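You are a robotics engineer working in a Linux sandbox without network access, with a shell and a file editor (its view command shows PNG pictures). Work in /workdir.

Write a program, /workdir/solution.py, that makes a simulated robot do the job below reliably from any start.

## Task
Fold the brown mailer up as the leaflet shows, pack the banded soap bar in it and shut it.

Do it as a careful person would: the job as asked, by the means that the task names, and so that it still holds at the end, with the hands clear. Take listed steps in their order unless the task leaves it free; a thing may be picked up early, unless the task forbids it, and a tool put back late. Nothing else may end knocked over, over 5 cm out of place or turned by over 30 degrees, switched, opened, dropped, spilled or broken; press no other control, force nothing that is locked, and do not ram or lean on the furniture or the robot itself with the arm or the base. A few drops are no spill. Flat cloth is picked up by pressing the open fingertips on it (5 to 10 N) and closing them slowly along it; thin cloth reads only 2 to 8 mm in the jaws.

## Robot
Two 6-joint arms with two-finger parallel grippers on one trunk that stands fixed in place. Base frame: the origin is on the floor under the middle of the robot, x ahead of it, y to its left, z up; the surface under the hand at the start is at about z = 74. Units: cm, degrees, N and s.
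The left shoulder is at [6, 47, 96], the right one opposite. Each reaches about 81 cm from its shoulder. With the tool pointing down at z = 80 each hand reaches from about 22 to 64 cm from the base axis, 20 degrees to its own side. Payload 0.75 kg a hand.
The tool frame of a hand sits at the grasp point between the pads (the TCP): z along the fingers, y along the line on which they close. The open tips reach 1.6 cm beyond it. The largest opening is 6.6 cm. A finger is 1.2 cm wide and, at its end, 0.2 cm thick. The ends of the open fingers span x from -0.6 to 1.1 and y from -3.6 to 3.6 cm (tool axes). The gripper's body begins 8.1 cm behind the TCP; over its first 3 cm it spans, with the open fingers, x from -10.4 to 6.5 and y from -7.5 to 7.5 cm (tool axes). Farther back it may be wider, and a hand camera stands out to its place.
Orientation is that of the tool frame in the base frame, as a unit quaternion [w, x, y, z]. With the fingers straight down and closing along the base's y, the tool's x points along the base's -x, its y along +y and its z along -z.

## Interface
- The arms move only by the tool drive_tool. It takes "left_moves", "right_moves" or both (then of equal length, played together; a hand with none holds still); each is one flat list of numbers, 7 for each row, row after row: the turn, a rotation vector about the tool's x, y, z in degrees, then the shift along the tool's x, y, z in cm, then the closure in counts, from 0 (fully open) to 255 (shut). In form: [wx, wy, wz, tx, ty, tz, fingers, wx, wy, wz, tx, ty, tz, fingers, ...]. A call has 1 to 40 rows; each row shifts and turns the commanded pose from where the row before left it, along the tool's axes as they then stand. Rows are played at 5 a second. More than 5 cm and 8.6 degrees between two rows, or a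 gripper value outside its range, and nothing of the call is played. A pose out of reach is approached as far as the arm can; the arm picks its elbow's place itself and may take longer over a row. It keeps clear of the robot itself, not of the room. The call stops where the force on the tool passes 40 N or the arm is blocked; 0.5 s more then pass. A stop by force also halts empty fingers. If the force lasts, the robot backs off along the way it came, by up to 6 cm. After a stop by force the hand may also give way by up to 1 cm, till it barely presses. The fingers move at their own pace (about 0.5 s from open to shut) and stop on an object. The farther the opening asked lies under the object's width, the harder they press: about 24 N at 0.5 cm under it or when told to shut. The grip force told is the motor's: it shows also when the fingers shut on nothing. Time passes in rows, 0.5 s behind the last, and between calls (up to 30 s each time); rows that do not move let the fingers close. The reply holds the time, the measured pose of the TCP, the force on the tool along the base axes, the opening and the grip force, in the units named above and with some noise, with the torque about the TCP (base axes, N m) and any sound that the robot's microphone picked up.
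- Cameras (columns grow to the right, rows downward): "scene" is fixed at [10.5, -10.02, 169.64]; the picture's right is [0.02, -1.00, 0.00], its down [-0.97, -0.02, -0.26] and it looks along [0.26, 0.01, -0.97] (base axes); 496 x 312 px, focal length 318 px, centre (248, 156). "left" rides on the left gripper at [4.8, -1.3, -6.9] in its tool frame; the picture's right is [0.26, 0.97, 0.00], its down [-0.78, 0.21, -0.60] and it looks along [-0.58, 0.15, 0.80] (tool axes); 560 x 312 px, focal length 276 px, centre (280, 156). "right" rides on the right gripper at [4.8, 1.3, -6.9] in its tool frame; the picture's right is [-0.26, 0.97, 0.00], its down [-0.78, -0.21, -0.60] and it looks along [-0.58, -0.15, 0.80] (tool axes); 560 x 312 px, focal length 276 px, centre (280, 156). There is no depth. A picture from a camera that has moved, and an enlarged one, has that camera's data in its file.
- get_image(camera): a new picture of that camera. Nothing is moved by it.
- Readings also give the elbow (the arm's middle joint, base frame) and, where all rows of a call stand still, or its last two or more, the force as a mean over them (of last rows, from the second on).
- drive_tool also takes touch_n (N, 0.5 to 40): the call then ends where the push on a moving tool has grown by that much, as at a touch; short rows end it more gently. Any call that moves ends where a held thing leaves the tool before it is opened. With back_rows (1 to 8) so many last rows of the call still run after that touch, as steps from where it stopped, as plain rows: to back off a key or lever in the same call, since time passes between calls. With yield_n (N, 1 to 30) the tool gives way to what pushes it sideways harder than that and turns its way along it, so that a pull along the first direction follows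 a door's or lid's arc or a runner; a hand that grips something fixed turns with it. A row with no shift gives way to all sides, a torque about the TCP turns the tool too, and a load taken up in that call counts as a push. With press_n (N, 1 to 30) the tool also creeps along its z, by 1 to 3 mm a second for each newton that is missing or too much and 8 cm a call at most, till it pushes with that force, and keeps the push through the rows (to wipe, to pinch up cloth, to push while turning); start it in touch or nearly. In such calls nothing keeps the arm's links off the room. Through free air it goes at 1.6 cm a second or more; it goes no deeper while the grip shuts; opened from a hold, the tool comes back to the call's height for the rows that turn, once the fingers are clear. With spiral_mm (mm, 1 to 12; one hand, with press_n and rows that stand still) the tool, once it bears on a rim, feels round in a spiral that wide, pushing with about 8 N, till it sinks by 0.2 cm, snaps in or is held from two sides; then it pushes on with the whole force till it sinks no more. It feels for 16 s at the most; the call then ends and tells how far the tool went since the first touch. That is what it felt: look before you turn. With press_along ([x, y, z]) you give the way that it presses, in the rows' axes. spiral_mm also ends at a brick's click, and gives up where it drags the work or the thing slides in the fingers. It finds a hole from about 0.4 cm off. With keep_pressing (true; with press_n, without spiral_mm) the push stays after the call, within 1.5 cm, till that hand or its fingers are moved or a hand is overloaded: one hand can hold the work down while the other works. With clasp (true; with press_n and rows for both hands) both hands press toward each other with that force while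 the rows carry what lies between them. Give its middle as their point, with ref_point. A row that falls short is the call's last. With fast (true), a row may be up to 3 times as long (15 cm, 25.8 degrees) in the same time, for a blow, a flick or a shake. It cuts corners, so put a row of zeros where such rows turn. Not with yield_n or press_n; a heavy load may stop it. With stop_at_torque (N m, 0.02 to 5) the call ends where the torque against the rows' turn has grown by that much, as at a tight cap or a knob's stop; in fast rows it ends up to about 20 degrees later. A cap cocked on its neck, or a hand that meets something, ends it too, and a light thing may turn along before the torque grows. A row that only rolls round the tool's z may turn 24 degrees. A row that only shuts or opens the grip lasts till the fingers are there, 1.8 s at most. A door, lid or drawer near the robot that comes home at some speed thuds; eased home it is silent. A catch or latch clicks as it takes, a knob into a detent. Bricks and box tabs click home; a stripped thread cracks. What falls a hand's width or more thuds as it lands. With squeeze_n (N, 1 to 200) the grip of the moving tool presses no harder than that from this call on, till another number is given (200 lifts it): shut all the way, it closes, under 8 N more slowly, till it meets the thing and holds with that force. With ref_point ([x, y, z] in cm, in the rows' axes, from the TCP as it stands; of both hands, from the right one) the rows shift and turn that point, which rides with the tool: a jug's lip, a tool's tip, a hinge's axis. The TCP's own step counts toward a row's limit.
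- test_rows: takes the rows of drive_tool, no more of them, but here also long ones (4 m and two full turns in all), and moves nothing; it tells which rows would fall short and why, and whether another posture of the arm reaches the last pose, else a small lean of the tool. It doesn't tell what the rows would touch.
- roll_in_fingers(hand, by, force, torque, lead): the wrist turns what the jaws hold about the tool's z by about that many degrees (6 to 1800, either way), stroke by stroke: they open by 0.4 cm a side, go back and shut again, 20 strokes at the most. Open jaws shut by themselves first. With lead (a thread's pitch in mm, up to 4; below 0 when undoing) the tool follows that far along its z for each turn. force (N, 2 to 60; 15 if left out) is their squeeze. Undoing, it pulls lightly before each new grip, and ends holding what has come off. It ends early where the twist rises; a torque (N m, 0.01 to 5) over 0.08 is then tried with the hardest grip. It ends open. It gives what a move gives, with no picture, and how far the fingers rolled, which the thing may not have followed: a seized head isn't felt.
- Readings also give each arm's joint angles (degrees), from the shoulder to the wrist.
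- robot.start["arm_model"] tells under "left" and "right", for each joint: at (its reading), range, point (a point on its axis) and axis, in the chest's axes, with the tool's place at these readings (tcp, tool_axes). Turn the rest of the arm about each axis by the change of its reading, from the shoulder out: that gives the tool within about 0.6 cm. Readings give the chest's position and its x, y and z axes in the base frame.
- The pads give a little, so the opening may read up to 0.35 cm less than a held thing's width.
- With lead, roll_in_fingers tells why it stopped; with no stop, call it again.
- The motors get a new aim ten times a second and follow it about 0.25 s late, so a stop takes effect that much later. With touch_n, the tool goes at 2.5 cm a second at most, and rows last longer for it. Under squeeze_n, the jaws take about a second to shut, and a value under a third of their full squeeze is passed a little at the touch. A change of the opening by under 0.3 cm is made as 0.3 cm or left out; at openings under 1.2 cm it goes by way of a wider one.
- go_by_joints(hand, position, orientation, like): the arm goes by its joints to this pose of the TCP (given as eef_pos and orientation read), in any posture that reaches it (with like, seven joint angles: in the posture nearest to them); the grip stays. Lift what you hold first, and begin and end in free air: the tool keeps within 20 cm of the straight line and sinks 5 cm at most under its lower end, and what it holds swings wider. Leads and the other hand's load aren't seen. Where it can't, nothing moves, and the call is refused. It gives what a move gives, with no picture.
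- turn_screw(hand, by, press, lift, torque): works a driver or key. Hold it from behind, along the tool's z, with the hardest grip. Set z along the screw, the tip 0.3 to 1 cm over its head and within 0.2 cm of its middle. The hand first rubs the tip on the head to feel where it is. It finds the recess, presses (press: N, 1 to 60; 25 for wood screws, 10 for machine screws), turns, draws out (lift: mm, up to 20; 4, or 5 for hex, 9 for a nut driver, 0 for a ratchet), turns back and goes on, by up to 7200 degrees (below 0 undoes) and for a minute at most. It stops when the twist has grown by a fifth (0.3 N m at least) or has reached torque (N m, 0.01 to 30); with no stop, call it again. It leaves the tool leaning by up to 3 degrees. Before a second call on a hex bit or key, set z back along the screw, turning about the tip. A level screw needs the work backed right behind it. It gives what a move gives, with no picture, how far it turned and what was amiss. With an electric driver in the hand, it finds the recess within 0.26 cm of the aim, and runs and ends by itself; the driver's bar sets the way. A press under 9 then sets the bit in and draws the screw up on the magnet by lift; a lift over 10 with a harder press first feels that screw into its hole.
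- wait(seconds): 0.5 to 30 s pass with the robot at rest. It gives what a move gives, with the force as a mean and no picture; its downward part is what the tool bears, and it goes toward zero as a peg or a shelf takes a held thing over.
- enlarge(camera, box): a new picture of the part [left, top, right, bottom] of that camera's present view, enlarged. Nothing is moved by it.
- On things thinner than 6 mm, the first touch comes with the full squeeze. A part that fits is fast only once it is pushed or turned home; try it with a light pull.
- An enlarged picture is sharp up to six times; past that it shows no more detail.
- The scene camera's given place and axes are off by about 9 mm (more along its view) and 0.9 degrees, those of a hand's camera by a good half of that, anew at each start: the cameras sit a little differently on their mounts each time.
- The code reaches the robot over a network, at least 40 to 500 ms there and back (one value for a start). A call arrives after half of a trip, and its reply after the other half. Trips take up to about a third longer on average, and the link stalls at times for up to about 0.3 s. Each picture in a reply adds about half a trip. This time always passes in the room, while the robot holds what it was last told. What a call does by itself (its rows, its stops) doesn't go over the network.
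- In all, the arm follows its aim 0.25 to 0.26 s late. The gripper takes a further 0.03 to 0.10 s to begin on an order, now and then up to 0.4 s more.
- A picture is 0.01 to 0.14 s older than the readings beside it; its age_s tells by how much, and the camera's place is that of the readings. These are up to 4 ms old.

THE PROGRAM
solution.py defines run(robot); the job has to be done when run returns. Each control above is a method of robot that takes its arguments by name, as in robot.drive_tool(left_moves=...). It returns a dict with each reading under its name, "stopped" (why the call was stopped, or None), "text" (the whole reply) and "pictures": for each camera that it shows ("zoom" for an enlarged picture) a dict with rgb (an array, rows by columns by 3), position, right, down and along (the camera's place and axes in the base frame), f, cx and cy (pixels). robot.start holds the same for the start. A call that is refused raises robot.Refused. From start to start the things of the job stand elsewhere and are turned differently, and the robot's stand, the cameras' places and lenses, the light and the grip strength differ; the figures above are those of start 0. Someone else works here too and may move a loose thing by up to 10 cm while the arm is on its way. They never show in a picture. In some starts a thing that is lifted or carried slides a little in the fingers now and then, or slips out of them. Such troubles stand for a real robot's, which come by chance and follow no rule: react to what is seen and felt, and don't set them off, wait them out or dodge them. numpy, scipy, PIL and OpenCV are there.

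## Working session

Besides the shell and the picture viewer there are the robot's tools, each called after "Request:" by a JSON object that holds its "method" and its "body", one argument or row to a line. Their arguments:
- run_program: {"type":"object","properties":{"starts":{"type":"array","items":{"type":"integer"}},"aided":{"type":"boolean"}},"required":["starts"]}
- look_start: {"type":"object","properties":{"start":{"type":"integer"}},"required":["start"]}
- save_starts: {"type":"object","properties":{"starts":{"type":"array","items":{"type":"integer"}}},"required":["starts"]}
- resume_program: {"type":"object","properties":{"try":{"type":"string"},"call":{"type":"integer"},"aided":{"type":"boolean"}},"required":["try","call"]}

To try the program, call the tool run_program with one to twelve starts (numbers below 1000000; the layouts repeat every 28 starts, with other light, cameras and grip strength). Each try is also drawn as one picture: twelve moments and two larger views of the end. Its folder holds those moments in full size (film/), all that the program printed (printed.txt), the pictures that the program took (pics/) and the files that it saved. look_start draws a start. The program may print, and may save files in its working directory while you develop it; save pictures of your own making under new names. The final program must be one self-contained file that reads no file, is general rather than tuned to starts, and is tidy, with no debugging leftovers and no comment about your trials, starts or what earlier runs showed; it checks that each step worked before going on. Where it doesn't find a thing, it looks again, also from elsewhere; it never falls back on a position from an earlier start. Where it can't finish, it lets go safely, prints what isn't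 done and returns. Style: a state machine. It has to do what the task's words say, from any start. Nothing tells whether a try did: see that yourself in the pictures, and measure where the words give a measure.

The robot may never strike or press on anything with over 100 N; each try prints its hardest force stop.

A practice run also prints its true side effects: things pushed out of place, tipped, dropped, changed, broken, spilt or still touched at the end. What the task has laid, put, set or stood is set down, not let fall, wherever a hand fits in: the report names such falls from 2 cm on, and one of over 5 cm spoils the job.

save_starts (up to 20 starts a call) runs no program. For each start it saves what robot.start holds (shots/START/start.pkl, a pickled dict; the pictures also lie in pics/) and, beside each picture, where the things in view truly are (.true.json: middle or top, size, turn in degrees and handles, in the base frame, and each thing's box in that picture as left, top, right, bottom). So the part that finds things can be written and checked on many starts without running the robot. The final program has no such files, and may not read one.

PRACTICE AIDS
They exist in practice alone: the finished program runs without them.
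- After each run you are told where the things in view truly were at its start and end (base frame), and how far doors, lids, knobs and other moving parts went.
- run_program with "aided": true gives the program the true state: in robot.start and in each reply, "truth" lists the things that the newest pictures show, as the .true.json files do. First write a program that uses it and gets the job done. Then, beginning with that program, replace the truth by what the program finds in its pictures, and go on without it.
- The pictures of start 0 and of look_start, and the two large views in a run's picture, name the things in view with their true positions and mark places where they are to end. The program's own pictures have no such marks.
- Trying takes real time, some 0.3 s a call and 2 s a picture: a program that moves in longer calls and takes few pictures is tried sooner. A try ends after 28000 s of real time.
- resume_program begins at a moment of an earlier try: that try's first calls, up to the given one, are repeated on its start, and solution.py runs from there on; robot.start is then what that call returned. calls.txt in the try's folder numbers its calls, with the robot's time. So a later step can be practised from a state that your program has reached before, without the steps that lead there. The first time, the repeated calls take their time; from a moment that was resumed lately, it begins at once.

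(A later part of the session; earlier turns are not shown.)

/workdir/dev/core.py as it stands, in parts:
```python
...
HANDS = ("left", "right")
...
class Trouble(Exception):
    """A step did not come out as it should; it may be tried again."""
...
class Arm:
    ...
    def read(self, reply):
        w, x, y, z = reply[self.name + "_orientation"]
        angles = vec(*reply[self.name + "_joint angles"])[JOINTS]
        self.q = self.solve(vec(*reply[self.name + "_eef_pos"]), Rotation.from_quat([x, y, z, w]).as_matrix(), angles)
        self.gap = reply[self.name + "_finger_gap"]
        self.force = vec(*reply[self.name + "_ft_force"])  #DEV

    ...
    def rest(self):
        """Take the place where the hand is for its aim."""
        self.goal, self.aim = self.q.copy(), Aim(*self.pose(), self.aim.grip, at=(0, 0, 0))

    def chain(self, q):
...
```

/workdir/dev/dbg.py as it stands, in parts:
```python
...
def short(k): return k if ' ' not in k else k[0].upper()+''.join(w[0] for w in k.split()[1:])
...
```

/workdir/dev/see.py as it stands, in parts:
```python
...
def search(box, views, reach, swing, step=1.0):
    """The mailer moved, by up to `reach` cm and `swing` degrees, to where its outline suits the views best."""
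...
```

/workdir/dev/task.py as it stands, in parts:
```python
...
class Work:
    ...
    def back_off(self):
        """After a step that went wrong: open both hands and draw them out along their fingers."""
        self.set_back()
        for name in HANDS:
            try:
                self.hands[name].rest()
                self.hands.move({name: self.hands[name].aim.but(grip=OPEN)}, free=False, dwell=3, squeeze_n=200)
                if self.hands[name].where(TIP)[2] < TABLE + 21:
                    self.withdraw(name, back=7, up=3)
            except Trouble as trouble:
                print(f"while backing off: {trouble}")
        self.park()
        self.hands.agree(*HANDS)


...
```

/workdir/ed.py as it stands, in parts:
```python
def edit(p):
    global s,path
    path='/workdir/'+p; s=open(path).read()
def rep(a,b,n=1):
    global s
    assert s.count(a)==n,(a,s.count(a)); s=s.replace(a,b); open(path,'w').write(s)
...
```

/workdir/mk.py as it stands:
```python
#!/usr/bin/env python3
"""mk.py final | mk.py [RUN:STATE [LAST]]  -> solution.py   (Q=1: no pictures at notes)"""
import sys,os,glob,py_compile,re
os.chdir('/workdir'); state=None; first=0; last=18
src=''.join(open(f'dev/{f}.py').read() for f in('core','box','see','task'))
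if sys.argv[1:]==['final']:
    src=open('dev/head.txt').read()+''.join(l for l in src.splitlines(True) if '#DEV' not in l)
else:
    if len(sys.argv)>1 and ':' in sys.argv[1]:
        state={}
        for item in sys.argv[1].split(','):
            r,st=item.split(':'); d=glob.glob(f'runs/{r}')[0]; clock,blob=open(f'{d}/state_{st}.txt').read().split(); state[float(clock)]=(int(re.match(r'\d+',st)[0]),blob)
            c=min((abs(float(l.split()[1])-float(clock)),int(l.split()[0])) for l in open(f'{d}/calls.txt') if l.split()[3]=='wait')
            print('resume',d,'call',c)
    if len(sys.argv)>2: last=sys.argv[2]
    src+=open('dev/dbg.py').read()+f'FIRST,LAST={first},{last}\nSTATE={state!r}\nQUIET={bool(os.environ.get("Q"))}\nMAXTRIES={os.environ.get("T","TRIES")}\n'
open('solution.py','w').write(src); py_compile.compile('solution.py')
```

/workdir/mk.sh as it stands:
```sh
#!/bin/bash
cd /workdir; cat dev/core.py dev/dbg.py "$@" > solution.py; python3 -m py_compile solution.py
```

```bash
cd /workdir; cat dev/see.py
```

```text
# ---------------------------------------------------------------- seeing

EDGE = 23.5     # about this far to the left the work top meets a wooden table


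def camera_pose(picture):
    """Place and axes (right, down, along) of a camera as its picture gives them."""
    axes = np.column_stack([picture[key] for key in ("right", "down", "along")])
    return vec(*picture["position"]), Rotation.from_matrix(axes).as_matrix()


def nudged(pose, change):
    """A pose shifted along (cm) and turned about (degrees) its own axes."""
    p, R = pose
    return p + R @ change[:3], R @ turn(change[3:])


def chained(first, second):
    return first[0] + first[1] @ second[0], first[1] @ second[1]


def between(first, second):
    """The second pose in the frame of the first."""
    return first[1].T @ (second[0] - first[0]), first[1].T @ second[1]


class View:
    """A picture, the pose that it was taken from, and what its colours say. Brown left of `edge` is no card."""

    def __init__(self, picture, pose, edge=EDGE):
        self.pose, self.f, self.middle = pose, picture["f"], vec(picture["cx"], picture["cy"])
        rgb = cv2.GaussianBlur(picture["rgb"].astype(np.float32), (0, 0), 0.8)
        unclipped = rgb[rgb.max(2) < 250]
        white = np.median(unclipped[unclipped[:, 2] >= np.percentile(unclipped[:, 2], 85)], axis=0)
        red, green, blue = np.moveaxis(rgb / white + 0.02, 2, 0)
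        warmth, tint, light = np.log(red / blue), np.log(green / np.sqrt(red * blue)), (red + green + blue) / 3
        self.brown = red - blue
        self.card = ((warmth > 0.25) & (np.abs(tint) < 0.2)).astype(np.float32)
        self.bare = ((self.card == 0) & (light > 0.4)).astype(np.float32)
        self.green = (np.log(green / red) > 0.14) & (tint > 0.07) & (light > 0.2)
        rows, columns = np.indices(light.shape) + 0.5
        x, y, _ = np.moveaxis(self.ground(np.dstack([columns, rows])), 2, 0)
        self.evidence = (self.card * ((x > 12) & (x < 64) & (y > -36) & (y < edge)) - self.bare).astype(np.float32)

    def project(self, points, pose=None):
        p, R = pose or self.pose
        q = (points - p) @ R
        return self.middle + self.f * q[..., :2] / np.maximum(q[..., 2:], 1.0)

    def ground(self, pixels, height=TABLE):
        """Where the rays through these pixels meet a level plane."""
        p, R = self.pose
        rays = (pixels - self.middle) / self.f @ R[:, :2].T + R[:, 2]
        return p + rays * (height - p[2]) / np.minimum(rays[..., 2:], -1e-3)

    @staticmethod
    def sample(image, pixels):
        return ndimage.map_coordinates(image, [pixels[..., 1] - 0.5, pixels[..., 0] - 0.5], order=1)

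    def mask(self, box):
        """The pixels that the mailer covers."""
        mask = np.zeros(self.card.shape, np.uint8)
        for corners in box.faces():
            cv2.fillPoly(mask, [np.clip((self.project(corners) - 0.5) * 16, -1e5, 1e5).astype(np.int32)], 1, shift=4)
        return mask

    def contour(self, box):
        """Points on the mailer's outline in this view: their panels, spots, pixels and outward normals."""
        low, high, ahead, out = (self.project(box.points(RIM_PANEL, RIM_SPOT + step))
                                 for step in (0, CARD * UP, 0.1 * cross(UP, RIM_OUT), 0.1 * RIM_OUT))
        normals = (ahead - low)[:, ::-1] * (1, -1)
        normals *= (np.sign((normals * (out - low)).sum(1)) / (np.linalg.norm(normals, axis=1) + 1e-9))[:, None]
        upper = (((high - low) * normals).sum(1) > 0)[:, None]
        pixels, mask = np.where(upper, high, low), self.mask(box).astype(np.float32)
        keep = ((pixels > 4) & (pixels < vec(*mask.shape[::-1]) - 4)).all(1) & (np.linalg.norm(ahead - low, axis=1) > 0.1)
        for step in (2.0, 4.0):
            keep &= self.sample(mask, pixels + step * normals) < 0.3
        return RIM_PANEL[keep], (RIM_SPOT + upper * CARD * UP)[keep], pixels[keep], normals[keep]

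    def edges(self, pixels, normals, reach):
        """How far along each normal, within `reach` pixels, card gives way to bare ground (nan: nowhere)."""
        steps = np.arange(-2 * int(reach) - 6, 2 * int(reach) + 7) / 2
        line = pixels[:, None] + normals[:, None] * steps[:, None]
        brown, card, bare = (self.sample(image, line) for image in (self.brown, self.card, self.bare))
        fall = np.maximum(brown[:, 4:-8] - brown[:, 8:-4], 0)
        steps = steps[6:-6]
        merit = fall * card[:, :-12] * bare[:, 12:] * (1 - 0.4 * np.abs(steps) / reach)
        best = merit.argmax(1)
        weights = np.maximum(fall - 0.5 * fall[np.arange(len(best)), best, None], 0) * (np.abs(steps - steps[best, None]) < 1.2)
        return np.where(merit.max(1) > 0.03, weights @ steps / (weights.sum(1) + 1e-9), np.nan)

    def scale(self, box):
        """Pixels to the cm at the mailer."""
        return self.f / np.linalg.norm(box.centre - self.pose[0])


def search(box, views, reach, swing, step=1.0):
    """The mailer moved, by up to `reach` cm and `swing` degrees, to where its outline suits the views best."""
    offsets = np.arange(-reach, reach + 1e-6, step)
    shifts = np.array([(x, y, 0) for x in offsets for y in offsets])
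    yaws = np.arange(-swing, swing + 1e-6, 4 * step)
    scores = np.zeros((len(yaws), len(shifts)))
    for view in views:
        panels, spots, pixels, normals = (column[::3] for column in view.contour(box))
        points = box.points(panels, spots)
        depths = (points - view.pose[0]) @ view.pose[1][:, 2]
        outward = normals @ view.pose[1][:, :2].T * (depths / view.f * view.scale(box) * 0.7 * step)[:, None]
        for i, yaw in enumerate(yaws):
            for sign in (1, -1):
                moved = (points - sign * outward - box.centre) @ rz(yaw).T + box.centre
                scores[i] += sign * view.sample(view.evidence, view.project(moved + shifts[:, None])).sum(1)
    i, k = np.unravel_index(scores.argmax(), scores.shape)
    return Mailer(*(box.place + (*shifts[k, :2], yaws[i])), box.folds)


def align(views, build, leeway, reaches=(1.2, 0.9, 0.6, 0.4, 0.3, 0.3)):
    """Fit the mailer's outline to the views.

    `build` makes a mailer and the views' poses from numbers that stray from zero by about `leeway`.
    Gives the best numbers, and how many points of the outline were met of how many that were in sight."""
    leeway, x = np.asarray(leeway, float), np.zeros(len(leeway))
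    for reach in reaches:
        box, poses = build(x)
        matches, seen = [], 0
        for view, pose in zip(views, poses):
            view.pose = pose
            panels, spots, pixels, normals = view.contour(box)
            offsets = view.edges(pixels, normals, max(reach * view.scale(box), 2))
            found = np.isfinite(offsets)
            seen += (found | (view.sample(np.abs(view.evidence), pixels + 3 * normals) > 0.5)).sum()
            matches.append((panels[found], spots[found], (pixels + normals * offsets[:, None])[found], normals[found] / view.scale(box)))

        def misses(numbers):
            trial, trial_poses = build(numbers)
            return np.concatenate([((view.project(trial.points(panels, spots), pose) - pixels) * normals).sum(1)
                                   for view, pose, (panels, spots, pixels, normals) in zip(views, trial_poses, matches)])
        miss = misses(x)
        slopes = np.column_stack([(misses(x + step) - miss) * 100 for step in np.diag(leeway / 100)])
        change = np.zeros(len(x))
        for _ in range(4):
            weights = 1 / ((0.25 * reach + 0.1) ** 2 * (1 + ((miss + slopes @ change) / (0.25 * reach)) ** 2))
            change = -np.linalg.solve(slopes.T * weights @ slopes + np.eye(len(x)), slopes.T * weights @ miss + x / leeway)
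        x = x + change * leeway
    for view, pose in zip(views, build(x)[1]):
        view.pose = pose
    return x, int((np.abs(miss + slopes @ change) < 0.15).sum()), int(seen)


def locate_camera(view, box):
    """Correct a view's pose by the flat blank; tells whether the blank was seen well enough for that."""
    seeming = search(box, [view], 6, 12)
    back = rz(box.yaw - seeming.yaw)
    guess = box.centre + back @ (view.pose[0] - seeming.centre), back @ view.pose[1]
    _, met, seen = align([view], lambda x: (box, [nudged(guess, x)]), [1.5] * 3 + [3] * 3, (1.5, 1.2, 0.9, 0.6, 0.4, 0.3, 0.2, 0.2))
    return met > max(50, 0.7 * seen)


def follow(box, views, panels=()):
    """The mailer's place and the folds of these panels as the views have them, and the share of its outline that fits."""
    poses, count = [view.pose for view in views], 3 + len(panels)

    def build(x):
        folds = {**box.folds, **{panel: box.folds[panel] + change for panel, change in zip(panels, x[3:])}}
        return Mailer(*(box.place + x[:3]), folds), [nudged(pose, vec(0, 0, 0, *x[count + 3 * i:][:3])) for i, pose in enumerate(poses)]
    x, met, seen = align(views, build, [2, 2, 5] + [8] * len(panels) + [0.15] * 3 * len(views))
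    for view, pose in zip(views, poses):
        view.pose = pose
    return build(x)[0], met / max(seen, 60)


def likeliest(box, views, choices):
    """Of these sets of folds, the one with which the mailer covers the most card and the least bare ground."""
    def merit(folds):
        trial = Mailer(*box.place, {**box.folds, **folds})
        covered = sum(view.evidence[view.mask(trial) > 0].sum() / view.scale(box) ** 2 for view in views)
        return covered - 0.02 * sum(abs(angle - box.folds[panel]) for panel, angle in folds.items())
    return max(choices, key=merit)


def possible_folds(part):
    """The ways in which a panel, or a whole side wall, may stand."""
    if part in HANDS:
        loose = [(outer, curl / 2, curl / 2) for outer in range(0, 75, 10) for curl in range(0, 130, 30)]
        return [*(side_folds(part, *angles) for angles in loose), locked_folds(part)]
    low, high = {"lid": (-65, 95), "tuck": (0, 130)}.get(part, (-25, 115) if " " in part else (0, 110))
    return [{part: float(angle)} for angle in range(low, high + 1, 5)]


def track(box, views, parts=(), reach=12, swing=24):
    """Find the mailer again, these parts newly folded; gives it and the share of its outline that fits."""
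    for step in (1.0, 0.5):
        box = search(box, views, reach, swing, step)
        for part in parts:
            if not box.locked(part):
                box.folds.update(likeliest(box, views, possible_folds(part)))
        free = [panel for panel, angle in box.folds.items() if abs(angle) > 2 and not box.locked(panel)]
        box, fit = follow(box, views, free)
        reach, swing = 1.0, 2.0
    return box, fit


def table_edge(views):
    """How far to the left the work top reaches before the higher wooden table begins."""
    x, y = np.meshgrid(np.arange(24.0, 56.0), np.arange(12.0, 36.0, 0.25), indexing="ij")
    ends = []
    for view in views:
        pixels = view.project(np.dstack([x, y, np.full(x.shape, TABLE)]))
        bare, wood = (view.sample(image, pixels) > 0.5 for image in (view.bare, view.card))
        last = bare[:, :-16] & bare[:, 2:-14] & wood[:, 12:-4] & wood[:, 16:]
        ends += [y[0, 2:-14][row].max() for row in last if row.any()]
    return np.median(ends) if len(ends) > 8 else EDGE


SOAP = vec(10.5, 5.1, 3.0)
CUBE = np.array([(x, y, z) for x in (-0.5, 0.5) for y in (-0.5, 0.5) for z in (0, 1)])
Soap = namedtuple("Soap", "centre yaw size miss")


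def find_soap(views):
    """Fit the soap bar, lying on any of its faces, to the green in the views; None if there is none."""
    blobs = []
    for view in views:
        count, labels, stats, _ = cv2.connectedComponentsWithStats(cv2.morphologyEx(view.green.astype(np.uint8), cv2.MORPH_OPEN, np.ones((2, 2))))
        rows, columns = np.nonzero((labels > 0) & (stats[labels, cv2.CC_STAT_AREA] > 12))
        pixels = np.column_stack([columns, rows]) + 0.5
        spots = view.ground(pixels, TABLE + 2.5)
        near = (np.abs(spots[:, :2] - (38, -12)) < (26, 36)).all(1)
        if near.sum() > 40:
            near &= np.linalg.norm(spots - np.median(spots[near], axis=0), axis=1) < 11
            blobs.append((view, pixels[near], spots[near]))
    if not blobs:
        return None
    ways = np.array([(cos(a), sin(a)) for a in range(0, 360, 15)]).T
    spots = max((spots for *_, spots in blobs), key=len)
    (x, y), (first, second), heading = cv2.minAreaRect(spots[:, :2].astype(np.float32))

    def misses(place, size):
        corners = CUBE * size @ rz(place[2]).T + (*place[:2], TABLE)
        beyond = [((view.project(corners) @ ways).max(0) - (pixels @ ways).max(0) - 1) * np.linalg.norm(corners[0] - view.pose[0]) / view.f
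                  for view, pixels, _ in blobs]
        return np.concatenate(beyond) - 0.2
    fits = [(least_squares(misses, (x, y, heading + 90 * (second > first)), args=(size,), loss="soft_l1", f_scale=0.15), size)
            for size in (SOAP, SOAP[[0, 2, 1]], SOAP[[1, 2, 0]])]
    fit, size = min(fits, key=lambda pair: pair[0].cost * pair[1][2])
    return Soap(vec(*fit.x[:2], TABLE), (fit.x[2] + 90) % 180 - 90, size, np.median(np.abs(fit.fun)))


def soap_in_place(soap, view):
    """Whether the green that a close view shows lies where the soap bar was found."""
    corners = CUBE * (soap.size + (2.0, 1.0, 0.2)) @ rz(soap.yaw).T + soap.centre
    outline = cv2.fillConvexPoly(np.zeros(view.green.shape, np.uint8), cv2.convexHull(view.project(corners).astype(np.int32)), 1)
    pixels = np.argwhere(view.green)
    near = pixels[np.linalg.norm(view.ground(pixels[:, ::-1] + 0.5) - soap.centre, axis=1) < 16]
    return outline[tuple(near.T)].sum() > max(1500, 0.97 * len(near))


def soap_inside(box, views):
    """Whether the soap bar is seen lying in the tray."""
    spots = np.concatenate([view.ground(np.argwhere(view.green)[:, ::-1] + 0.5, TABLE + CARD + SOAP[2]) for view in views])
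    spots = np.abs((spots - box.centre) @ rz(box.yaw))
    near, within = (spots[:, :2] < (16, 20)).all(1).sum(), (spots[:, :2] < (5.0, 8.0)).all(1).sum()
    return within > max(80, 0.9 * near)


# How the hands are held to look at the mailer: (lean, bearing, roll)
WATCH, LOW = (10, 70, 70), (36, 88, 88)
STANCES = ((15, 55, 0), (25, 55, -60), (50, 90, -150), (50, 120, -30), (35, 90, 0), (50, 120, 0), (35, 90, 30),
           (25, 90, 150), (35, 20, -150), (35, 0, 150), (25, 0, 120))
# How far an arm may be off its readings: joints (degrees), base (cm), camera mount (cm, degrees)
ARM_LEEWAY = vec(0.7, 0.4, 0.6, 2.5, 2.5, 1.5, 0.8, 0.3, 0.15, 0.5, 0.5, 0.5, 0.6, 0.6, 0.6)


class Eyes:
    """The three cameras, and where they truly are."""

    def __init__(self, robot, hands):
        self.robot, self.hands = robot, hands
        pictures = robot.start["pictures"]
        self.given = {name: between(hands[name].pose(), camera_pose(pictures[name])) for name in HANDS}
        self.mounts = dict(self.given)
        self.scene, self.edge = View(pictures["scene"], camera_pose(pictures["scene"])), EDGE

    def hand_view(self, name):
        arm, picture = self.hands[name], self.robot.get_image(camera=name)["pictures"][name]
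        arm.q = arm.solve(*chained(camera_pose(picture), between(self.given[name], (np.zeros(3), np.eye(3)))), arm.q)
        return View(picture, chained(arm.pose(), self.mounts[name]), self.edge)

    def scene_view(self, middle, radius):
        """The scene camera's view, enlarged to what lies within `radius` of a point."""
        size = vec(*self.scene.card.shape[::-1])
        half = np.minimum(size / size[1] * radius * self.scene.f / np.linalg.norm(middle - self.scene.pose[0]), size / 2)
        centre = np.clip(self.scene.project(middle), half, size - half)
        reply = self.robot.enlarge(camera="scene", box=[int(round(v)) for v in (*(centre - half), *(centre + half))])
        return View(reply["pictures"]["zoom"], self.scene.pose, self.edge)

    def views(self, box):
        return [*map(self.hand_view, HANDS), self.scene_view(box.point(3, 0, 4), 24)]

    def stance(self, name, stance, target, distance):
        """Aim of an open hand whose camera has the target a little above its fingertips."""
        R, (offset, axes) = slanted(name, *stance), self.given[name]
        return Aim(target - R @ (distance * axes @ unit((0, -0.2, 1)) + offset), R, OPEN, at=(0, 0, 0))

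    def sightings(self, name, box):
        """Joint readings and true camera poses of a hand that looks at the flat blank from all round."""
        found = []
        for stance in STANCES:
            self.hands.travel({name: self.stance(name, stance, np.clip(box.point(3, 0, 0), (30, -9, 0), (42, 4, TABLE)), 24)})
            view = self.hand_view(name)
            if locate_camera(view, box):
                found.append((self.hands[name].q, view.pose))
        return found

    def calibrate(self, box, sightings):
        """Fit both arms and the blank's place to the sightings, leaving out those that disagree; gives the blank."""
        def unpack(x):
            return Mailer(*(box.place + 3 * x[:3])), dict(zip(HANDS, x[3:].reshape(2, -1) * ARM_LEEWAY))

        def misses(x):
            blank, arms = unpack(x)
            rows = []
            for name, errors in arms.items():
                for q, pose in sightings[name]:
                    p, R = self.hands[name].chain(q + errors[:6])[:2]
                    p, R = chained((p + errors[6:9], R), nudged(self.given[name], errors[9:]))
                    true_p, true_R = chained((blank.centre, rz(blank.yaw)), between((box.centre, rz(box.yaw)), pose))
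                    rows.append([*(p - true_p + 18 * (R - true_R)[:, 2]), *(0.3 * rotvec(R @ true_R.T))])
            return np.array(rows)
        x = np.zeros(33)
        while True:
            x = least_squares(lambda x: np.append(misses(x) / 0.1, x), x, loss="soft_l1", f_scale=2.0).x
            sizes = np.linalg.norm(misses(x)[:, :3], axis=1)
            print("   sizes", sizes.round(2))  #DEV
            if sizes.max() < 0.4:
                break
            name, index = [(name, i) for name in HANDS for i in range(len(sightings[name]))][sizes.argmax()]
            del sightings[name][index]
            if len(sightings[name]) < 7:
                raise Trouble("the views of the blank do not agree")
        blank, arms = unpack(x)
        for name, errors in arms.items():
            self.hands[name].correct(errors[:6], errors[6:9])
            self.mounts[name] = nudged(self.given[name], errors[9:])
        return blank
```

```bash
cd /workdir; cat > /tmp/e.py <<'EOF'
exec(open('/workdir/ed.py').read()); edit('dev/core.py')
rep('''            slipped = re.search(r"row (\\d+).*held thing left", self.reply["stopped"] or "")
            if (self.reply["stopped"] and not slipped) or "out of reach" in self.reply["text"]:
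                for name in commands:
                    self[name].rest()
                    self[name].command = self[name].chain(self[name].q)[:2]
                raise Trouble(self.reply["stopped"] or "a pose was out of reach")
            first = min(first + max(int(slipped[1]), 1), end) if slipped else end
            for name, poses in commands.items():
                self[name].command = poses[first - 1][:2]
            if slipped:
                self.agree(*commands)

    def agree(self, *names):
        """Make the robot's commanded poses the ones kept here, after a move that fell short."""
        for name in names:
''','''            stop = self.reply["stopped"] or ""
            if (stop and "held thing left" not in stop) or "out of reach" in self.reply["text"]:
                for name in HANDS if stop else commands:
                    self[name].rest()
                    self[name].command = self[name].chain(self[name].q)[:2]
                raise Trouble(stop or "a pose was out of reach")
            row = re.search(r"row (\\d+)", stop)     # card that gives way between the fingers stops a call too: go on from there
            first = min(first + max(int(row[1]), 1), end) if row else end
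            for name, poses in commands.items():
                self[name].command = poses[first - 1][:2]
            if stop:
                self.agree()

    def agree(self):
        """Make the robot's commanded poses the ones kept here; a stop resets those of both hands."""
        for name in HANDS:
''')
edit('dev/task.py')
rep('self.hands.agree(*HANDS)','self.hands.agree()')
EOF
python3 /tmp/e.py; cat ed.py; grep -n agree dev/*.py mock.py | grep -v task_v1; ./mk.py; timeout 500 ./mock.py "range(1,19)" | tail -30
```

```text
def edit(p):
    global s,path
    path='/workdir/'+p; s=open(path).read()
def rep(a,b,n=1):
    global s
    assert s.count(a)==n,(a,s.count(a)); s=s.replace(a,b); open(path,'w').write(s)
def span(a,b): return s[s.index(a):s.index(b) if b else None]
dev/core.py:327:                self.agree()
dev/core.py:329:    def agree(self):
dev/see.py:317:        """Fit both arms and the blank's place to the sightings, leaving out those that disagree; gives the blank."""
dev/see.py:341:                raise Trouble("the views of the blank do not agree")
dev/task.py:204:        self.hands.agree()
  let_go:70<fold_side:536 r  r.finger-1/right outer=0.2 r.cam/right wing=1.0 r.cam/lid=1.2
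  withdraw:66<let_go:71 r  r.cam/right wing=1.1
11 open the lid wide
  open_lid:554 r  r.finger+1/tuck=0.1 r.finger-1/tuck=0.2
  together:95<open_lid:555 rl  r.finger-1/tuck=0.2 r.finger+1/tuck=0.2
  together:95<open_lid:558 rl  r.finger-1/tuck=0.2 r.finger+1/tuck=0.2
  withdraw:66<let_go:71 l  l.finger-1/left top=0.2 l.finger-1/left inner=0.2
12 pack the soap bar
13 fold the tuck flap
14 turn the wings in
15 fold the right wing
  crimp:657<fold_wing:685 r  r.finger-1/lid=0.1
  crimp:658<fold_wing:685 r  r.finger-1/right wing=0.2
  crimp:661<fold_wing:685 r  r.finger-1/right wing=0.2
16 fold the left wing
  crimp:657<fold_wing:685 l  l.finger+1/lid=0.1
  crimp:658<fold_wing:685 l  l.finger+1/left wing=0.2
  crimp:661<fold_wing:685 l  l.finger+1/left wing=0.2
17 bring the lid forward
  hold:76<hold_left_wall:85 l  l.finger-1/left inner=0.2 l.finger+1/left inner=0.2 l.finger-1/left outer=0.2 l.finger+1/left outer=0.2
  leave_left_wall:89<lower_lid:705 l  l.finger-1/left inner=0.2 l.finger+1/left inner=0.2 l.finger-1/left outer=0.2 l.finger+1/left outer=0.2
18 shut the lid
  hold:76<hold_left_wall:85 l  l.finger-1/left inner=0.2 l.finger+1/left inner=0.2 l.finger-1/left outer=0.2 l.finger+1/left outer=0.2
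  shut_lid:724 r  r.cam/tuck=0.6
  shut_lid:727 r  r.rail/tuck=1.0
  shut_lid:728 r  r.rail/tuck=0.9 r.rail/lid=1.0
  shut_lid:730 r  r.motor/tuck=0.0 r.rail/tuck=0.0 r.rail/lid=0.0 r.cam/tuck=0.9
  leave_left_wall:89<shut_lid:731 l  l.finger-1/left inner=0.2 l.finger+1/left inner=0.2 l.finger-1/left outer=0.2 l.finger+1/left outer=0.2
  shut_lid:732 r  r.motor/tuck=0.0 r.rail/tuck=0.0 r.rail/lid=0.0 r.cam/tuck=0.9
rows 2460
```

Request:
{"method": "run_program", "body": {
  "starts": [7,2,9,10,11,12,13,0,14,15,16,17],
  "aided": true
}}

```text
start 7: the program ran to its end; ended at 509 s after 269 calls; force stops 0; side effects: none; picture: runs/102_start7/film.png
truly, at the start (base frame, cm): brown mailer middle [26.8, -5.1, 74.1], turned -92.0 degrees; banded soap bar middle [35.8, -32.7, 75.5], turned 170.0 degrees; brown mailer inside top [27.2, -5.1, 74.3], turned -92.0 degrees; brown mailer left outer wall middle [27.1, 6.5, 74.1], turned to -0.0 degrees (shut 90.0, open 0.0); brown mailer back wall middle [34.7, -5.3, 74.1], turned to -0.0 degrees (shut 90.0, open 0.0); brown mailer left back ear middle [34.9, 5.4, 74.1], turned to 0.0 degrees (shut 90.0, open 0.0); brown mailer left wall top middle [27.2, 9.6, 74.1], turned to -0.0 degrees (shut 90.0, open 0.0); brown mailer front wall middle [19.0, -4.9, 74.1], turned to -0.0 degrees (shut 90.0, open 0.0); brown mailer left front ear middle [19.4, 5.9, 74.1], turned to -0.0 degrees (shut 90.0, open 0.0); brown mailer left inner wall middle [27.3, 12.6, 74.1], turned to -0.0 degrees (shut 90.0, open 0.0); brown mailer lid middle [42.5, -5.5, 74.1], turned to -0.0 degrees (shut 90.0, open 0.0); brown mailer left lid wing middle [42.8, 4.2, 74.1], turned to 0.0 degrees (shut 90.0, open 0.0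); brown mailer right outer wall middle [26.5, -16.7, 74.1], turned to -0.0 degrees (shut 90.0, open 0.0); brown mailer right back ear middle [34.3, -16.0, 74.1], turned to 0.0 degrees (shut 90.0, open 0.0); guest soap middle [44.8, -42.0, 76.7], turned -93.0 degrees; guest soap middle [38.8, -42.0, 76.7], turned -88.0 degrees
truly, at the end (base frame, cm): brown mailer middle [38.4, -4.5, 74.2], turned -80.0 degrees; banded soap bar middle [35.8, -32.7, 75.5], turned 170.0 degrees; brown mailer inside top [38.7, -4.4, 74.3], turned -80.0 degrees; brown mailer right front ear middle [32.5, -16.4, 74.2], turned to 0.1 degrees (shut 90.0, open 0.0); brown mailer left inner wall middle [35.3, 12.9, 74.2], turned to 0.0 degrees (shut 90.0, open 0.0); brown mailer left wall top middle [35.9, 10.0, 74.2], turned to 0.1 degrees (shut 90.0, open 0.0); brown mailer right outer wall middle [40.3, -15.9, 74.2], turned to 0.0 degrees (shut 90.0, open 0.0); brown mailer front wall middle [30.6, -5.8, 74.2], turned to 0.3 degrees (shut 90.0, open 0.0); brown mailer right wall top middle [40.9, -19.0, 74.2], turned to 0.0 degrees (shut 90.0, open 0.0); brown mailer left front ear middle [28.9, 4.8, 74.2], turned to 0.1 degrees (shut 90.0, open 0.0); brown mailer right inner wall middle [41.4, -21.9, 74.2], turned to -0.0 degrees (shut 90.0, open 0.0); brown mailer left outer wall middle [36.4, 7.0, 74.2], turned to 0.0 degrees (shut 90.0, open 0.0); brown mailer left back ear middle [44.2, 7.4, 74.2], turned to 0.1 degrees (shut 90.0, open 0.0); brown mailer right back ear middle [47.8, -13.7, 74.2], turned to 0.1 degrees (shut 90.0, open 0.0); guest soap middle [26.8, -42.0, 76.7], turned -87.0 degrees; guest soap middle [32.8, -42.0, 76.7], turned -92.0 degrees
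truly, parts that move: brown mailer left outer wall turns from 90 (shut) to 0 (open) degrees: -0 at the start, -0 to 0.1 on the way, 0 at the end; brown mailer back wall turns from 90 (shut) to 0 (open) degrees: -0 at the start, -0 to -0 on the way, -0 at the end; brown mailer left back ear turns from 90 (shut) to 0 (open) degrees: 0 at the start, 0 to 0.1 on the way, 0.1 at the end; brown mailer left wall top turns from 90 (shut) to 0 (open) degrees: -0 at the start, -0 to 0.1 on the way, 0.1 at the end; brown mailer front wall turns from 90 (shut) to 0 (open) degrees: -0 at the start, -0 to 0.6 on the way, 0.3 at the end; brown mailer left front ear turns from 90 (shut) to 0 (open) degrees: -0 at the start, -0 to 0.1 on the way, 0.1 at the end; brown mailer left inner wall turns from 90 (shut) to 0 (open) degrees: -0 at the start, -0 to -0 on the way, 0 at the end; brown mailer lid turns from 90 (shut) to 0 (open) degrees: -0 at the start, -0 to -0 on the way, 0 at the end
   sizes [0.12 0.1  0.12 0.04 0.04 0.15 0.2  0.1  0.07 0.05 0.09 0.11 0.1  0.09 0.04 0.14 0.1  0.13 0.09]
lift the front wall: a pose was out of reach
while backing off: a pose was out of reach
held up left [-0.11  0.2  -0.54] 206.5
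lift the front wall: a pose was out of reach
while backing off: a pose was out of reach
lift the front wall: a pose was out of reach
while backing off: a pose was out of reach
lift the front wall: a pose was out of reach
while backing off: a pose was out of reach
lift the front wall: a pose was out of reach
while backing off: a pose was out of reach

start 2: the program ran to its end; ended at 1335 s after 673 calls; force stops 0; side effects: none; picture: runs/102_start2/film.png
truly, at the start (base frame, cm): brown mailer middle [31.6, -8.0, 74.1], turned -67.0 degrees; banded soap bar middle [47.4, -29.0, 75.5], turned 5.0 degrees; brown mailer inside top [32.0, -7.9, 74.3], turned -67.0 degrees; guest soap middle [32.8, -37.0, 76.7], turned -92.0 degrees; guest soap middle [38.8, -37.0, 76.7], turned -88.0 degrees; guest soap middle [26.8, -37.0, 76.7], turned -87.0 degrees; guest soap middle [44.8, -37.0, 76.7], turned -93.0 degrees; brown mailer right inner wall middle [38.6, -24.3, 74.1], turned to -0.0 degrees (shut 90.0, open 0.0); brown mailer right wall top middle [37.5, -21.5, 74.1], turned to -0.0 degrees (shut 90.0, open 0.0); brown mailer right front ear middle [28.8, -21.0, 74.1], turned to -0.0 degrees (shut 90.0, open 0.0); brown mailer right outer wall middle [36.2, -18.7, 74.1], turned to -0.0 degrees (shut 90.0, open 0.0); brown mailer left outer wall middle [27.0, 2.6, 74.1], turned to -0.0 degrees (shut 90.0, open 0.0); brown mailer left wall top middle [25.8, 5.4, 74.1], turned to -0.0 degrees (shut 90.0, open 0.0); brown mailer left front ear middle [20.2, -1.3, 74.1], turned to -0.0 degrees (shut 90.0, open 0.0); brown mailer left back ear middle [34.5, 4.9, 74.1], turned to 0.0 degrees (shut 90.0, open 0.0); brown mailer left inner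 wall middle [24.6, 8.2, 74.1], turned to -0.0 degrees (shut 90.0, open 0.0)
truly, at the end (base frame, cm): guest soap middle [32.8, -37.0, 76.7], turned -92.0 degrees; guest soap middle [26.8, -37.0, 76.7], turned -87.0 degrees; guest soap middle [38.8, -37.0, 76.7], turned -88.0 degrees; guest soap middle [44.8, -37.0, 76.7], turned -93.0 degrees; brown mailer right wall top middle [33.0, -10.2, 79.7], turned to 81.3 degrees (shut 90.0, open 0.0); brown mailer right outer wall middle [33.0, -10.5, 76.9], turned to 89.6 degrees (shut 90.0, open 0.0); brown mailer right inner wall middle [33.0, -9.8, 77.1], turned to 97.9 degrees (shut 90.0, open 0.0); brown mailer right lid wing middle [33.1, -9.3, 77.4], turned to 93.2 degrees (shut 90.0, open 0.0); brown mailer left wall top middle [33.2, 6.8, 79.6], turned to 94.8 degrees (shut 90.0, open 0.0); brown mailer left outer wall middle [33.2, 7.2, 76.9], turned to 89.5 degrees (shut 90.0, open 0.0); brown mailer left inner wall middle [33.2, 6.5, 76.9], turned to 84.4 degrees (shut 90.0, open 0.0); brown mailer lid middle [33.1, -1.7, 79.4], turned to 91.5 degrees (shut 90.0, open 0.0); brown mailer tuck flap middle [28.2, -1.6, 76.8], turned to 88.0 degrees (shut 90.0, open 0.0); brown mailer front wall middle [27.9, -1.6, 76.9], turned to 89.3 degrees (shut 90.0, open 0.0); brown mailer back wall middle [38.2, -1.7, 76.9], turned to 91.2 degrees (shut 90.0, open 0.0); washcloth middle [34.1, -57.7, 76.0], its own corners [[35.4, -57.5, 74.5], [42.8, -65.9, 74.5], [22.0, -57.0, 74.5], [34.5, -43.8, 74.6]], 40% lying open
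truly, parts that move: brown mailer right inner wall turns from 90 (shut) to 0 (open) degrees: -0 at the start, -0 to 110.3 on the way, 97.9 at the end; brown mailer right wall top turns from 90 (shut) to 0 (open) degrees: -0 at the start, -0 to 98.3 on the way, 81.3 at the end; brown mailer right front ear turns from 90 (shut) to 0 (open) degrees: -0 at the start, -9.1 to 147.5 on the way, 89.4 at the end; brown mailer right outer wall turns from 90 (shut) to 0 (open) degrees: -0 at the start, -0.1 to 90.5 on the way, 89.6 at the end; brown mailer left outer wall turns from 90 (shut) to 0 (open) degrees: -0 at the start, -0 to 90.5 on the way, 89.5 at the end; brown mailer left wall top turns from 90 (shut) to 0 (open) degrees: -0 at the start, -0 to 98.2 on the way, 94.8 at the end; brown mailer left front ear turns from 90 (shut) to 0 (open) degrees: -0 at the start, -9.1 to 148.4 on the way, 89.4 at the end; brown mailer left back ear turns from 90 (shut) to 0 (open) degrees: 0 at the start, -44.4 to 139 on the way, 89.4 at the end
   sizes [0.09 0.09 0.11 0.04 0.04 0.09 0.13 0.42 0.05 0.05 0.13 0.1  0.05 0.06 0.1  0.09 0.09 0.16 0.06 0.04 0.1 ]
   sizes [0.07 0.07 0.12 0.04 0.01 0.06 0.15 0.02 0.05 0.13 0.1  0.05 0.06 0.1  0.09 0.09 0.16 0.06 0.04 0.1 ]

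start 9: the program ran to its end; ended at 1273 s after 629 calls; force stops 0; side effects: none; picture: runs/102_start9/film.png
truly, at the start (base frame, cm): brown mailer middle [33.7, 0.8, 74.1], turned -55.0 degrees; banded soap bar middle [41.2, -26.3, 75.5], turned -168.0 degrees; brown mailer inside top [34.0, 1.0, 74.3], turned -55.0 degrees; guest soap middle [44.8, -37.0, 76.7], turned -93.0 degrees; guest soap middle [38.8, -37.0, 76.7], turned -88.0 degrees; guest soap middle [32.8, -37.0, 76.7], turned -92.0 degrees; brown mailer right inner wall middle [43.8, -13.7, 74.1], turned to -0.0 degrees (shut 90.0, open 0.0); guest soap middle [26.8, -37.0, 76.7], turned -87.0 degrees; brown mailer back wall middle [40.2, 5.3, 74.1], turned to -0.0 degrees (shut 90.0, open 0.0); brown mailer left back ear middle [34.0, 14.1, 74.1], turned to 0.0 degrees (shut 90.0, open 0.0); brown mailer left outer wall middle [27.1, 10.4, 74.1], turned to -0.0 degrees (shut 90.0, open 0.0); brown mailer right wall top middle [42.1, -11.3, 74.1], turned to -0.0 degrees (shut 90.0, open 0.0); brown mailer left wall top middle [25.3, 12.9, 74.1], turned to -0.0 degrees (shut 90.0, open 0.0); brown mailer lid middle [46.6, 9.7, 74.1], turned to -0.0 degrees (shut 90.0, open 0.0); brown mailer left lid wing middle [41.1, 17.7, 74.1], turned to 0.0 degrees (shut 90.0, open 0.0); brown mailer front wall middle [27.2, -3.7, 74.1], turned to 0.0 degrees (shut 90.0, open 0.0)
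truly, at the end (base frame, cm): brown mailer middle [32.3, -1.6, 74.1], turned -91.0 degrees; guest soap middle [32.8, -37.0, 76.7], turned -92.0 degrees; guest soap middle [26.8, -37.0, 76.7], turned -87.0 degrees; guest soap middle [38.8, -37.0, 76.7], turned -88.0 degrees; guest soap middle [44.8, -37.0, 76.7], turned -93.0 degrees; brown mailer right wall top middle [32.2, -10.1, 79.7], turned to 80.1 degrees (shut 90.0, open 0.0); brown mailer right outer wall middle [32.2, -10.4, 76.9], turned to 89.6 degrees (shut 90.0, open 0.0); brown mailer right inner wall middle [32.2, -9.7, 77.1], turned to 99.1 degrees (shut 90.0, open 0.0); brown mailer right lid wing middle [32.3, -9.2, 77.4], turned to 92.0 degrees (shut 90.0, open 0.0); brown mailer left wall top middle [32.4, 7.0, 79.6], turned to 94.8 degrees (shut 90.0, open 0.0); brown mailer left outer wall middle [32.4, 7.3, 76.9], turned to 89.5 degrees (shut 90.0, open 0.0); brown mailer left inner wall middle [32.4, 6.6, 76.9], turned to 84.4 degrees (shut 90.0, open 0.0); brown mailer lid middle [32.3, -1.6, 79.4], turned to 91.5 degrees (shut 90.0, open 0.0); brown mailer tuck flap middle [27.4, -1.5, 76.8], turned to 88.0 degrees (shut 90.0, open 0.0); brown mailer front wall middle [27.1, -1.5, 76.9], turned to 89.3 degrees (shut 90.0, open 0.0); brown mailer back wall middle [37.4, -1.6, 76.9], turned to 91.2 degrees (shut 90.0, open 0.0)
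truly, parts that move: brown mailer right inner wall turns from 90 (shut) to 0 (open) degrees: -0 at the start, -0 to 111.4 on the way, 99.1 at the end; brown mailer back wall turns from 90 (shut) to 0 (open) degrees: -0 at the start, -0 to 148.2 on the way, 91.2 at the end; brown mailer left back ear turns from 90 (shut) to 0 (open) degrees: 0 at the start, -27.8 to 140.6 on the way, 89.4 at the end; brown mailer left outer wall turns from 90 (shut) to 0 (open) degrees: -0 at the start, -0 to 90.5 on the way, 89.5 at the end; brown mailer right wall top turns from 90 (shut) to 0 (open) degrees: -0 at the start, -0 to 98.2 on the way, 80.1 at the end; brown mailer left wall top turns from 90 (shut) to 0 (open) degrees: -0 at the start, -0 to 98.1 on the way, 94.8 at the end; brown mailer lid turns from 90 (shut) to 0 (open) degrees: -0 at the start, -75.5 to 91.5 on the way, 91.5 at the end; brown mailer left lid wing turns from 90 (shut) to 0 (open) degrees: 0 at the start, -0.6 to 162.4 on the way, 94.4 at the end
   sizes [0.08 0.06 0.1  0.05 0.09 0.05 0.1  0.08 0.1  0.07 0.14 0.11 0.11 0.12 0.09 0.09 0.03 0.07 0.06 0.05 0.1 ]

start 10: the program ran to its end; ended at 1293 s after 687 calls; force stops 0; side effects: none; picture: runs/102_start10/film.png
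truly, at the start (base frame, cm): brown mailer middle [32.0, 3.1, 74.1], turned -71.0 degrees; banded soap bar middle [34.0, -23.9, 75.5], turned 14.0 degrees; brown mailer inside top [32.4, 3.2, 74.3], turned -71.0 degrees; brown mailer left back ear middle [35.8, 15.8, 74.1], turned to 0.0 degrees (shut 90.0, open 0.0); brown mailer left outer wall middle [28.2, 14.0, 74.1], turned to -0.0 degrees (shut 90.0, open 0.0); brown mailer left wall top middle [27.1, 16.9, 74.1], turned to -0.0 degrees (shut 90.0, open 0.0); brown mailer back wall middle [39.5, 5.7, 74.1], turned to -0.0 degrees (shut 90.0, open 0.0); brown mailer left inner wall middle [26.1, 19.8, 74.1], turned to -0.0 degrees (shut 90.0, open 0.0); brown mailer left lid wing middle [43.6, 17.4, 74.1], turned to 0.0 degrees (shut 90.0, open 0.0); brown mailer left front ear middle [21.1, 10.6, 74.1], turned to -0.0 degrees (shut 90.0, open 0.0); brown mailer lid middle [46.8, 8.3, 74.1], turned to -0.0 degrees (shut 90.0, open 0.0); brown mailer front wall middle [24.6, 0.5, 74.1], turned to 0.0 degrees (shut 90.0, open 0.0); brown mailer right front ear middle [28.2, -9.6, 74.1], turned to -0.0 degrees (shut 90.0, open 0.0); brown mailer right wall top middle [36.9, -10.8, 74.1], turned to -0.0 degrees (shut 90.0, open 0.0); brown mailer right inner wall middle [37.9, -13.6, 74.1], turned to -0.0 degrees (shut 90.0, open 0.0); brown mailer right outer wall middle [35.9, -7.9, 74.1], turned to -0.0 degrees (shut 90.0, open 0.0)
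truly, at the end (base frame, cm): brown mailer middle [32.3, 0.1, 74.1], turned -90.0 degrees; guest soap middle [32.8, -32.0, 76.7], turned -92.0 degrees; guest soap middle [26.8, -32.0, 76.7], turned -87.0 degrees; guest soap middle [38.8, -32.0, 76.7], turned -88.0 degrees; guest soap middle [44.8, -32.0, 76.7], turned -93.0 degrees; brown mailer right wall top middle [32.3, -8.4, 79.7], turned to 80.7 degrees (shut 90.0, open 0.0); brown mailer left wall top middle [32.3, 8.6, 79.6], turned to 92.0 degrees (shut 90.0, open 0.0); brown mailer right outer wall middle [32.3, -8.7, 76.9], turned to 89.6 degrees (shut 90.0, open 0.0); brown mailer left outer wall middle [32.3, 9.0, 76.9], turned to 89.5 degrees (shut 90.0, open 0.0); brown mailer right inner wall middle [32.3, -8.0, 77.1], turned to 98.5 degrees (shut 90.0, open 0.0); brown mailer left inner wall middle [32.3, 8.3, 77.0], turned to 87.2 degrees (shut 90.0, open 0.0); brown mailer right lid wing middle [32.4, -7.6, 77.4], turned to 90.5 degrees (shut 90.0, open 0.0); washcloth middle [34.1, -52.7, 76.0], its own corners [[35.4, -52.5, 74.5], [42.8, -60.9, 74.5], [22.0, -52.0, 74.5], [34.6, -38.8, 74.6]], 40% lying open; brown mailer lid middle [32.4, 0.1, 79.4], turned to 91.3 degrees (shut 90.0, open 0.0); brown mailer tuck flap middle [27.4, 0.1, 76.8], turned to 88.2 degrees (shut 90.0, open 0.0); brown mailer front wall middle [27.1, 0.1, 76.9], turned to 89.1 degrees (shut 90.0, open 0.0)
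truly, parts that move: brown mailer left back ear turns from 90 (shut) to 0 (open) degrees: 0 at the start, -31.3 to 136.8 on the way, 89.4 at the end; brown mailer left outer wall turns from 90 (shut) to 0 (open) degrees: -0 at the start, -0 to 90.5 on the way, 89.5 at the end; brown mailer left wall top turns from 90 (shut) to 0 (open) degrees: -0 at the start, -0 to 95 on the way, 92 at the end; brown mailer back wall turns from 90 (shut) to 0 (open) degrees: -0 at the start, -0 to 149.1 on the way, 91.4 at the end; brown mailer left inner wall turns from 90 (shut) to 0 (open) degrees: -0 at the start, -0 to 111.2 on the way, 87.2 at the end; brown mailer left lid wing turns from 90 (shut) to 0 (open) degrees: 0 at the start, -0.5 to 161.4 on the way, 93.5 at the end; brown mailer left front ear turns from 90 (shut) to 0 (open) degrees: -0 at the start, -11.4 to 149.4 on the way, 89.4 at the end; brown mailer lid turns from 90 (shut) to 0 (open) degrees: -0 at the start, -74.4 to 91.3 on the way, 91.3 at the end
   sizes [0.08 0.06 0.1  0.09 0.06 0.21 0.12 0.31 0.06 0.36 0.07 0.1  0.13 0.12 0.1  0.05 0.09 0.06 0.17 0.05 0.05 0.06]

start 11: the program ran to its end; ended at 174 s after 97 calls; force stops 0; side effects: none; picture: runs/102_start11/film.png
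truly, at the start (base frame, cm): brown mailer middle [35.5, -3.7, 74.1], turned -120.0 degrees; banded soap bar middle [39.2, -31.0, 75.5], turned 34.0 degrees; brown mailer inside top [35.8, -3.9, 74.3], turned -120.0 degrees; brown mailer left front ear middle [34.1, 9.4, 74.1], turned to -0.0 degrees (shut 90.0, open 0.0); brown mailer left outer wall middle [41.3, 6.3, 74.1], turned to -0.0 degrees (shut 90.0, open 0.0); brown mailer front wall middle [28.7, 0.2, 74.1], turned to 0.0 degrees (shut 90.0, open 0.0); brown mailer left wall top middle [42.8, 9.0, 74.1], turned to -0.0 degrees (shut 90.0, open 0.0); brown mailer left inner wall middle [44.3, 11.6, 74.1], turned to -0.0 degrees (shut 90.0, open 0.0); brown mailer left back ear middle [47.6, 1.7, 74.1], turned to 0.0 degrees (shut 90.0, open 0.0); brown mailer back wall middle [42.3, -7.7, 74.1], turned to -0.0 degrees (shut 90.0, open 0.0); brown mailer right front ear middle [23.4, -9.1, 74.1], turned to -0.0 degrees (shut 90.0, open 0.0); brown mailer right outer wall middle [29.7, -13.8, 74.1], turned to -0.0 degrees (shut 90.0, open 0.0); brown mailer right back ear middle [36.8, -16.9, 74.1], turned to 0.0 degrees (shut 90.0, open 0.0); brown mailer left lid wing middle [53.9, -3.2, 74.1], turned to 0.0 degrees (shut 90.0, open 0.0); brown mailer right inner wall middle [26.6, -19.0, 74.1], turned to -0.0 degrees (shut 90.0, open 0.0); brown mailer right wall top middle [28.1, -16.4, 74.1], turned to -0.0 degrees (shut 90.0, open 0.0)
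truly, at the end (base frame, cm): brown mailer middle [38.5, -3.8, 74.2], turned -86.0 degrees; banded soap bar middle [39.2, -31.0, 75.5], turned 34.0 degrees; brown mailer inside top [38.9, -3.8, 74.3], turned -86.0 degrees; brown mailer front wall middle [30.6, -4.4, 74.2], turned to 0.6 degrees (shut 90.0, open 0.0); brown mailer right front ear middle [31.5, -15.1, 74.2], turned to 0.0 degrees (shut 90.0, open 0.0); brown mailer left front ear middle [29.9, 6.3, 74.2], turned to 0.1 degrees (shut 90.0, open 0.0); brown mailer left outer wall middle [37.6, 7.7, 74.2], turned to 0.0 degrees (shut 90.0, open 0.0); brown mailer back wall middle [46.3, -3.3, 74.1], turned to 0.0 degrees (shut 90.0, open 0.0); brown mailer right outer wall middle [39.3, -15.4, 74.2], turned to -0.0 degrees (shut 90.0, open 0.0); brown mailer left wall top middle [37.4, 10.8, 74.2], turned to 0.0 degrees (shut 90.0, open 0.0); brown mailer left back ear middle [45.4, 7.4, 74.2], turned to 0.1 degrees (shut 90.0, open 0.0); brown mailer right wall top middle [39.5, -18.5, 74.2], turned to 0.0 degrees (shut 90.0, open 0.0); brown mailer left inner wall middle [37.1, 13.8, 74.2], turned to -0.0 degrees (shut 90.0, open 0.0); brown mailer right back ear middle [47.0, -14.0, 74.2], turned to 0.1 degrees (shut 90.0, open 0.0); brown mailer right inner wall middle [39.8, -21.5, 74.2], turned to 0.0 degrees (shut 90.0, open 0.0); brown mailer lid middle [54.1, -2.7, 74.2], turned to 0.0 degrees (shut 90.0, open 0.0)
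truly, parts that move: brown mailer left front ear turns from 90 (shut) to 0 (open) degrees: -0 at the start, -0 to 0.1 on the way, 0.1 at the end; brown mailer left outer wall turns from 90 (shut) to 0 (open) degrees: -0 at the start, -0 to -0 on the way, 0 at the end; brown mailer front wall turns from 90 (shut) to 0 (open) degrees: 0 at the start, 0 to 0.6 on the way, 0.6 at the end; brown mailer left wall top turns from 90 (shut) to 0 (open) degrees: -0 at the start, -0 to -0 on the way, 0 at the end; brown mailer left inner wall turns from 90 (shut) to 0 (open) degrees: -0 at the start, -0 to -0 on the way, -0 at the end; brown mailer left back ear turns from 90 (shut) to 0 (open) degrees: 0 at the start, 0 to 0.1 on the way, 0.1 at the end; brown mailer back wall turns from 90 (shut) to 0 (open) degrees: -0 at the start, -0 to -0 on the way, 0 at the end; brown mailer right front ear turns from 90 (shut) to 0 (open) degrees: -0 at the start, -0 to -0 on the way, 0 at the end
   sizes [0.06 0.05 0.05 0.03 0.06 0.02 0.18 0.17 0.03 0.15 0.14 0.07 0.06 0.15 0.08 0.03 0.04 0.06 0.04 0.11 0.12 0.14]
lift the front wall: a pose was out of reach
while backing off: a pose was out of reach
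while backing off: a pose was out of reach

start 12: the program ran to its end; ended at 166 s after 102 calls; force stops 0; side effects: order box front is still touched; picture: runs/102_start12/film.png
truly, at the start (base frame, cm): brown mailer middle [32.5, 1.7, 74.1], turned -110.0 degrees; banded soap bar middle [37.0, -28.6, 75.5], turned 2.0 degrees; brown mailer inside top [32.8, 1.5, 74.3], turned -110.0 degrees; guest soap middle [44.8, -37.0, 76.7], turned -93.0 degrees; guest soap middle [38.8, -37.0, 76.7], turned -88.0 degrees; guest soap middle [32.8, -37.0, 76.7], turned -92.0 degrees; guest soap middle [26.8, -37.0, 76.7], turned -87.0 degrees; brown mailer right lid wing middle [43.9, -12.8, 74.1], turned to 0.0 degrees (shut 90.0, open 0.0); brown mailer left outer wall middle [36.4, 12.6, 74.1], turned to -0.0 degrees (shut 90.0, open 0.0); brown mailer back wall middle [39.9, -1.0, 74.1], turned to -0.0 degrees (shut 90.0, open 0.0); brown mailer left back ear middle [43.4, 9.1, 74.1], turned to 0.0 degrees (shut 90.0, open 0.0); brown mailer front wall middle [25.1, 4.4, 74.1], turned to 0.0 degrees (shut 90.0, open 0.0); brown mailer left wall top middle [37.5, 15.5, 74.1], turned to -0.0 degrees (shut 90.0, open 0.0); brown mailer left front ear middle [28.8, 14.4, 74.1], turned to -0.0 degrees (shut 90.0, open 0.0); brown mailer right back ear middle [36.1, -11.1, 74.1], turned to 0.0 degrees (shut 90.0, open 0.0); brown mailer left inner wall middle [38.5, 18.3, 74.1], turned to -0.0 degrees (shut 90.0, open 0.0)
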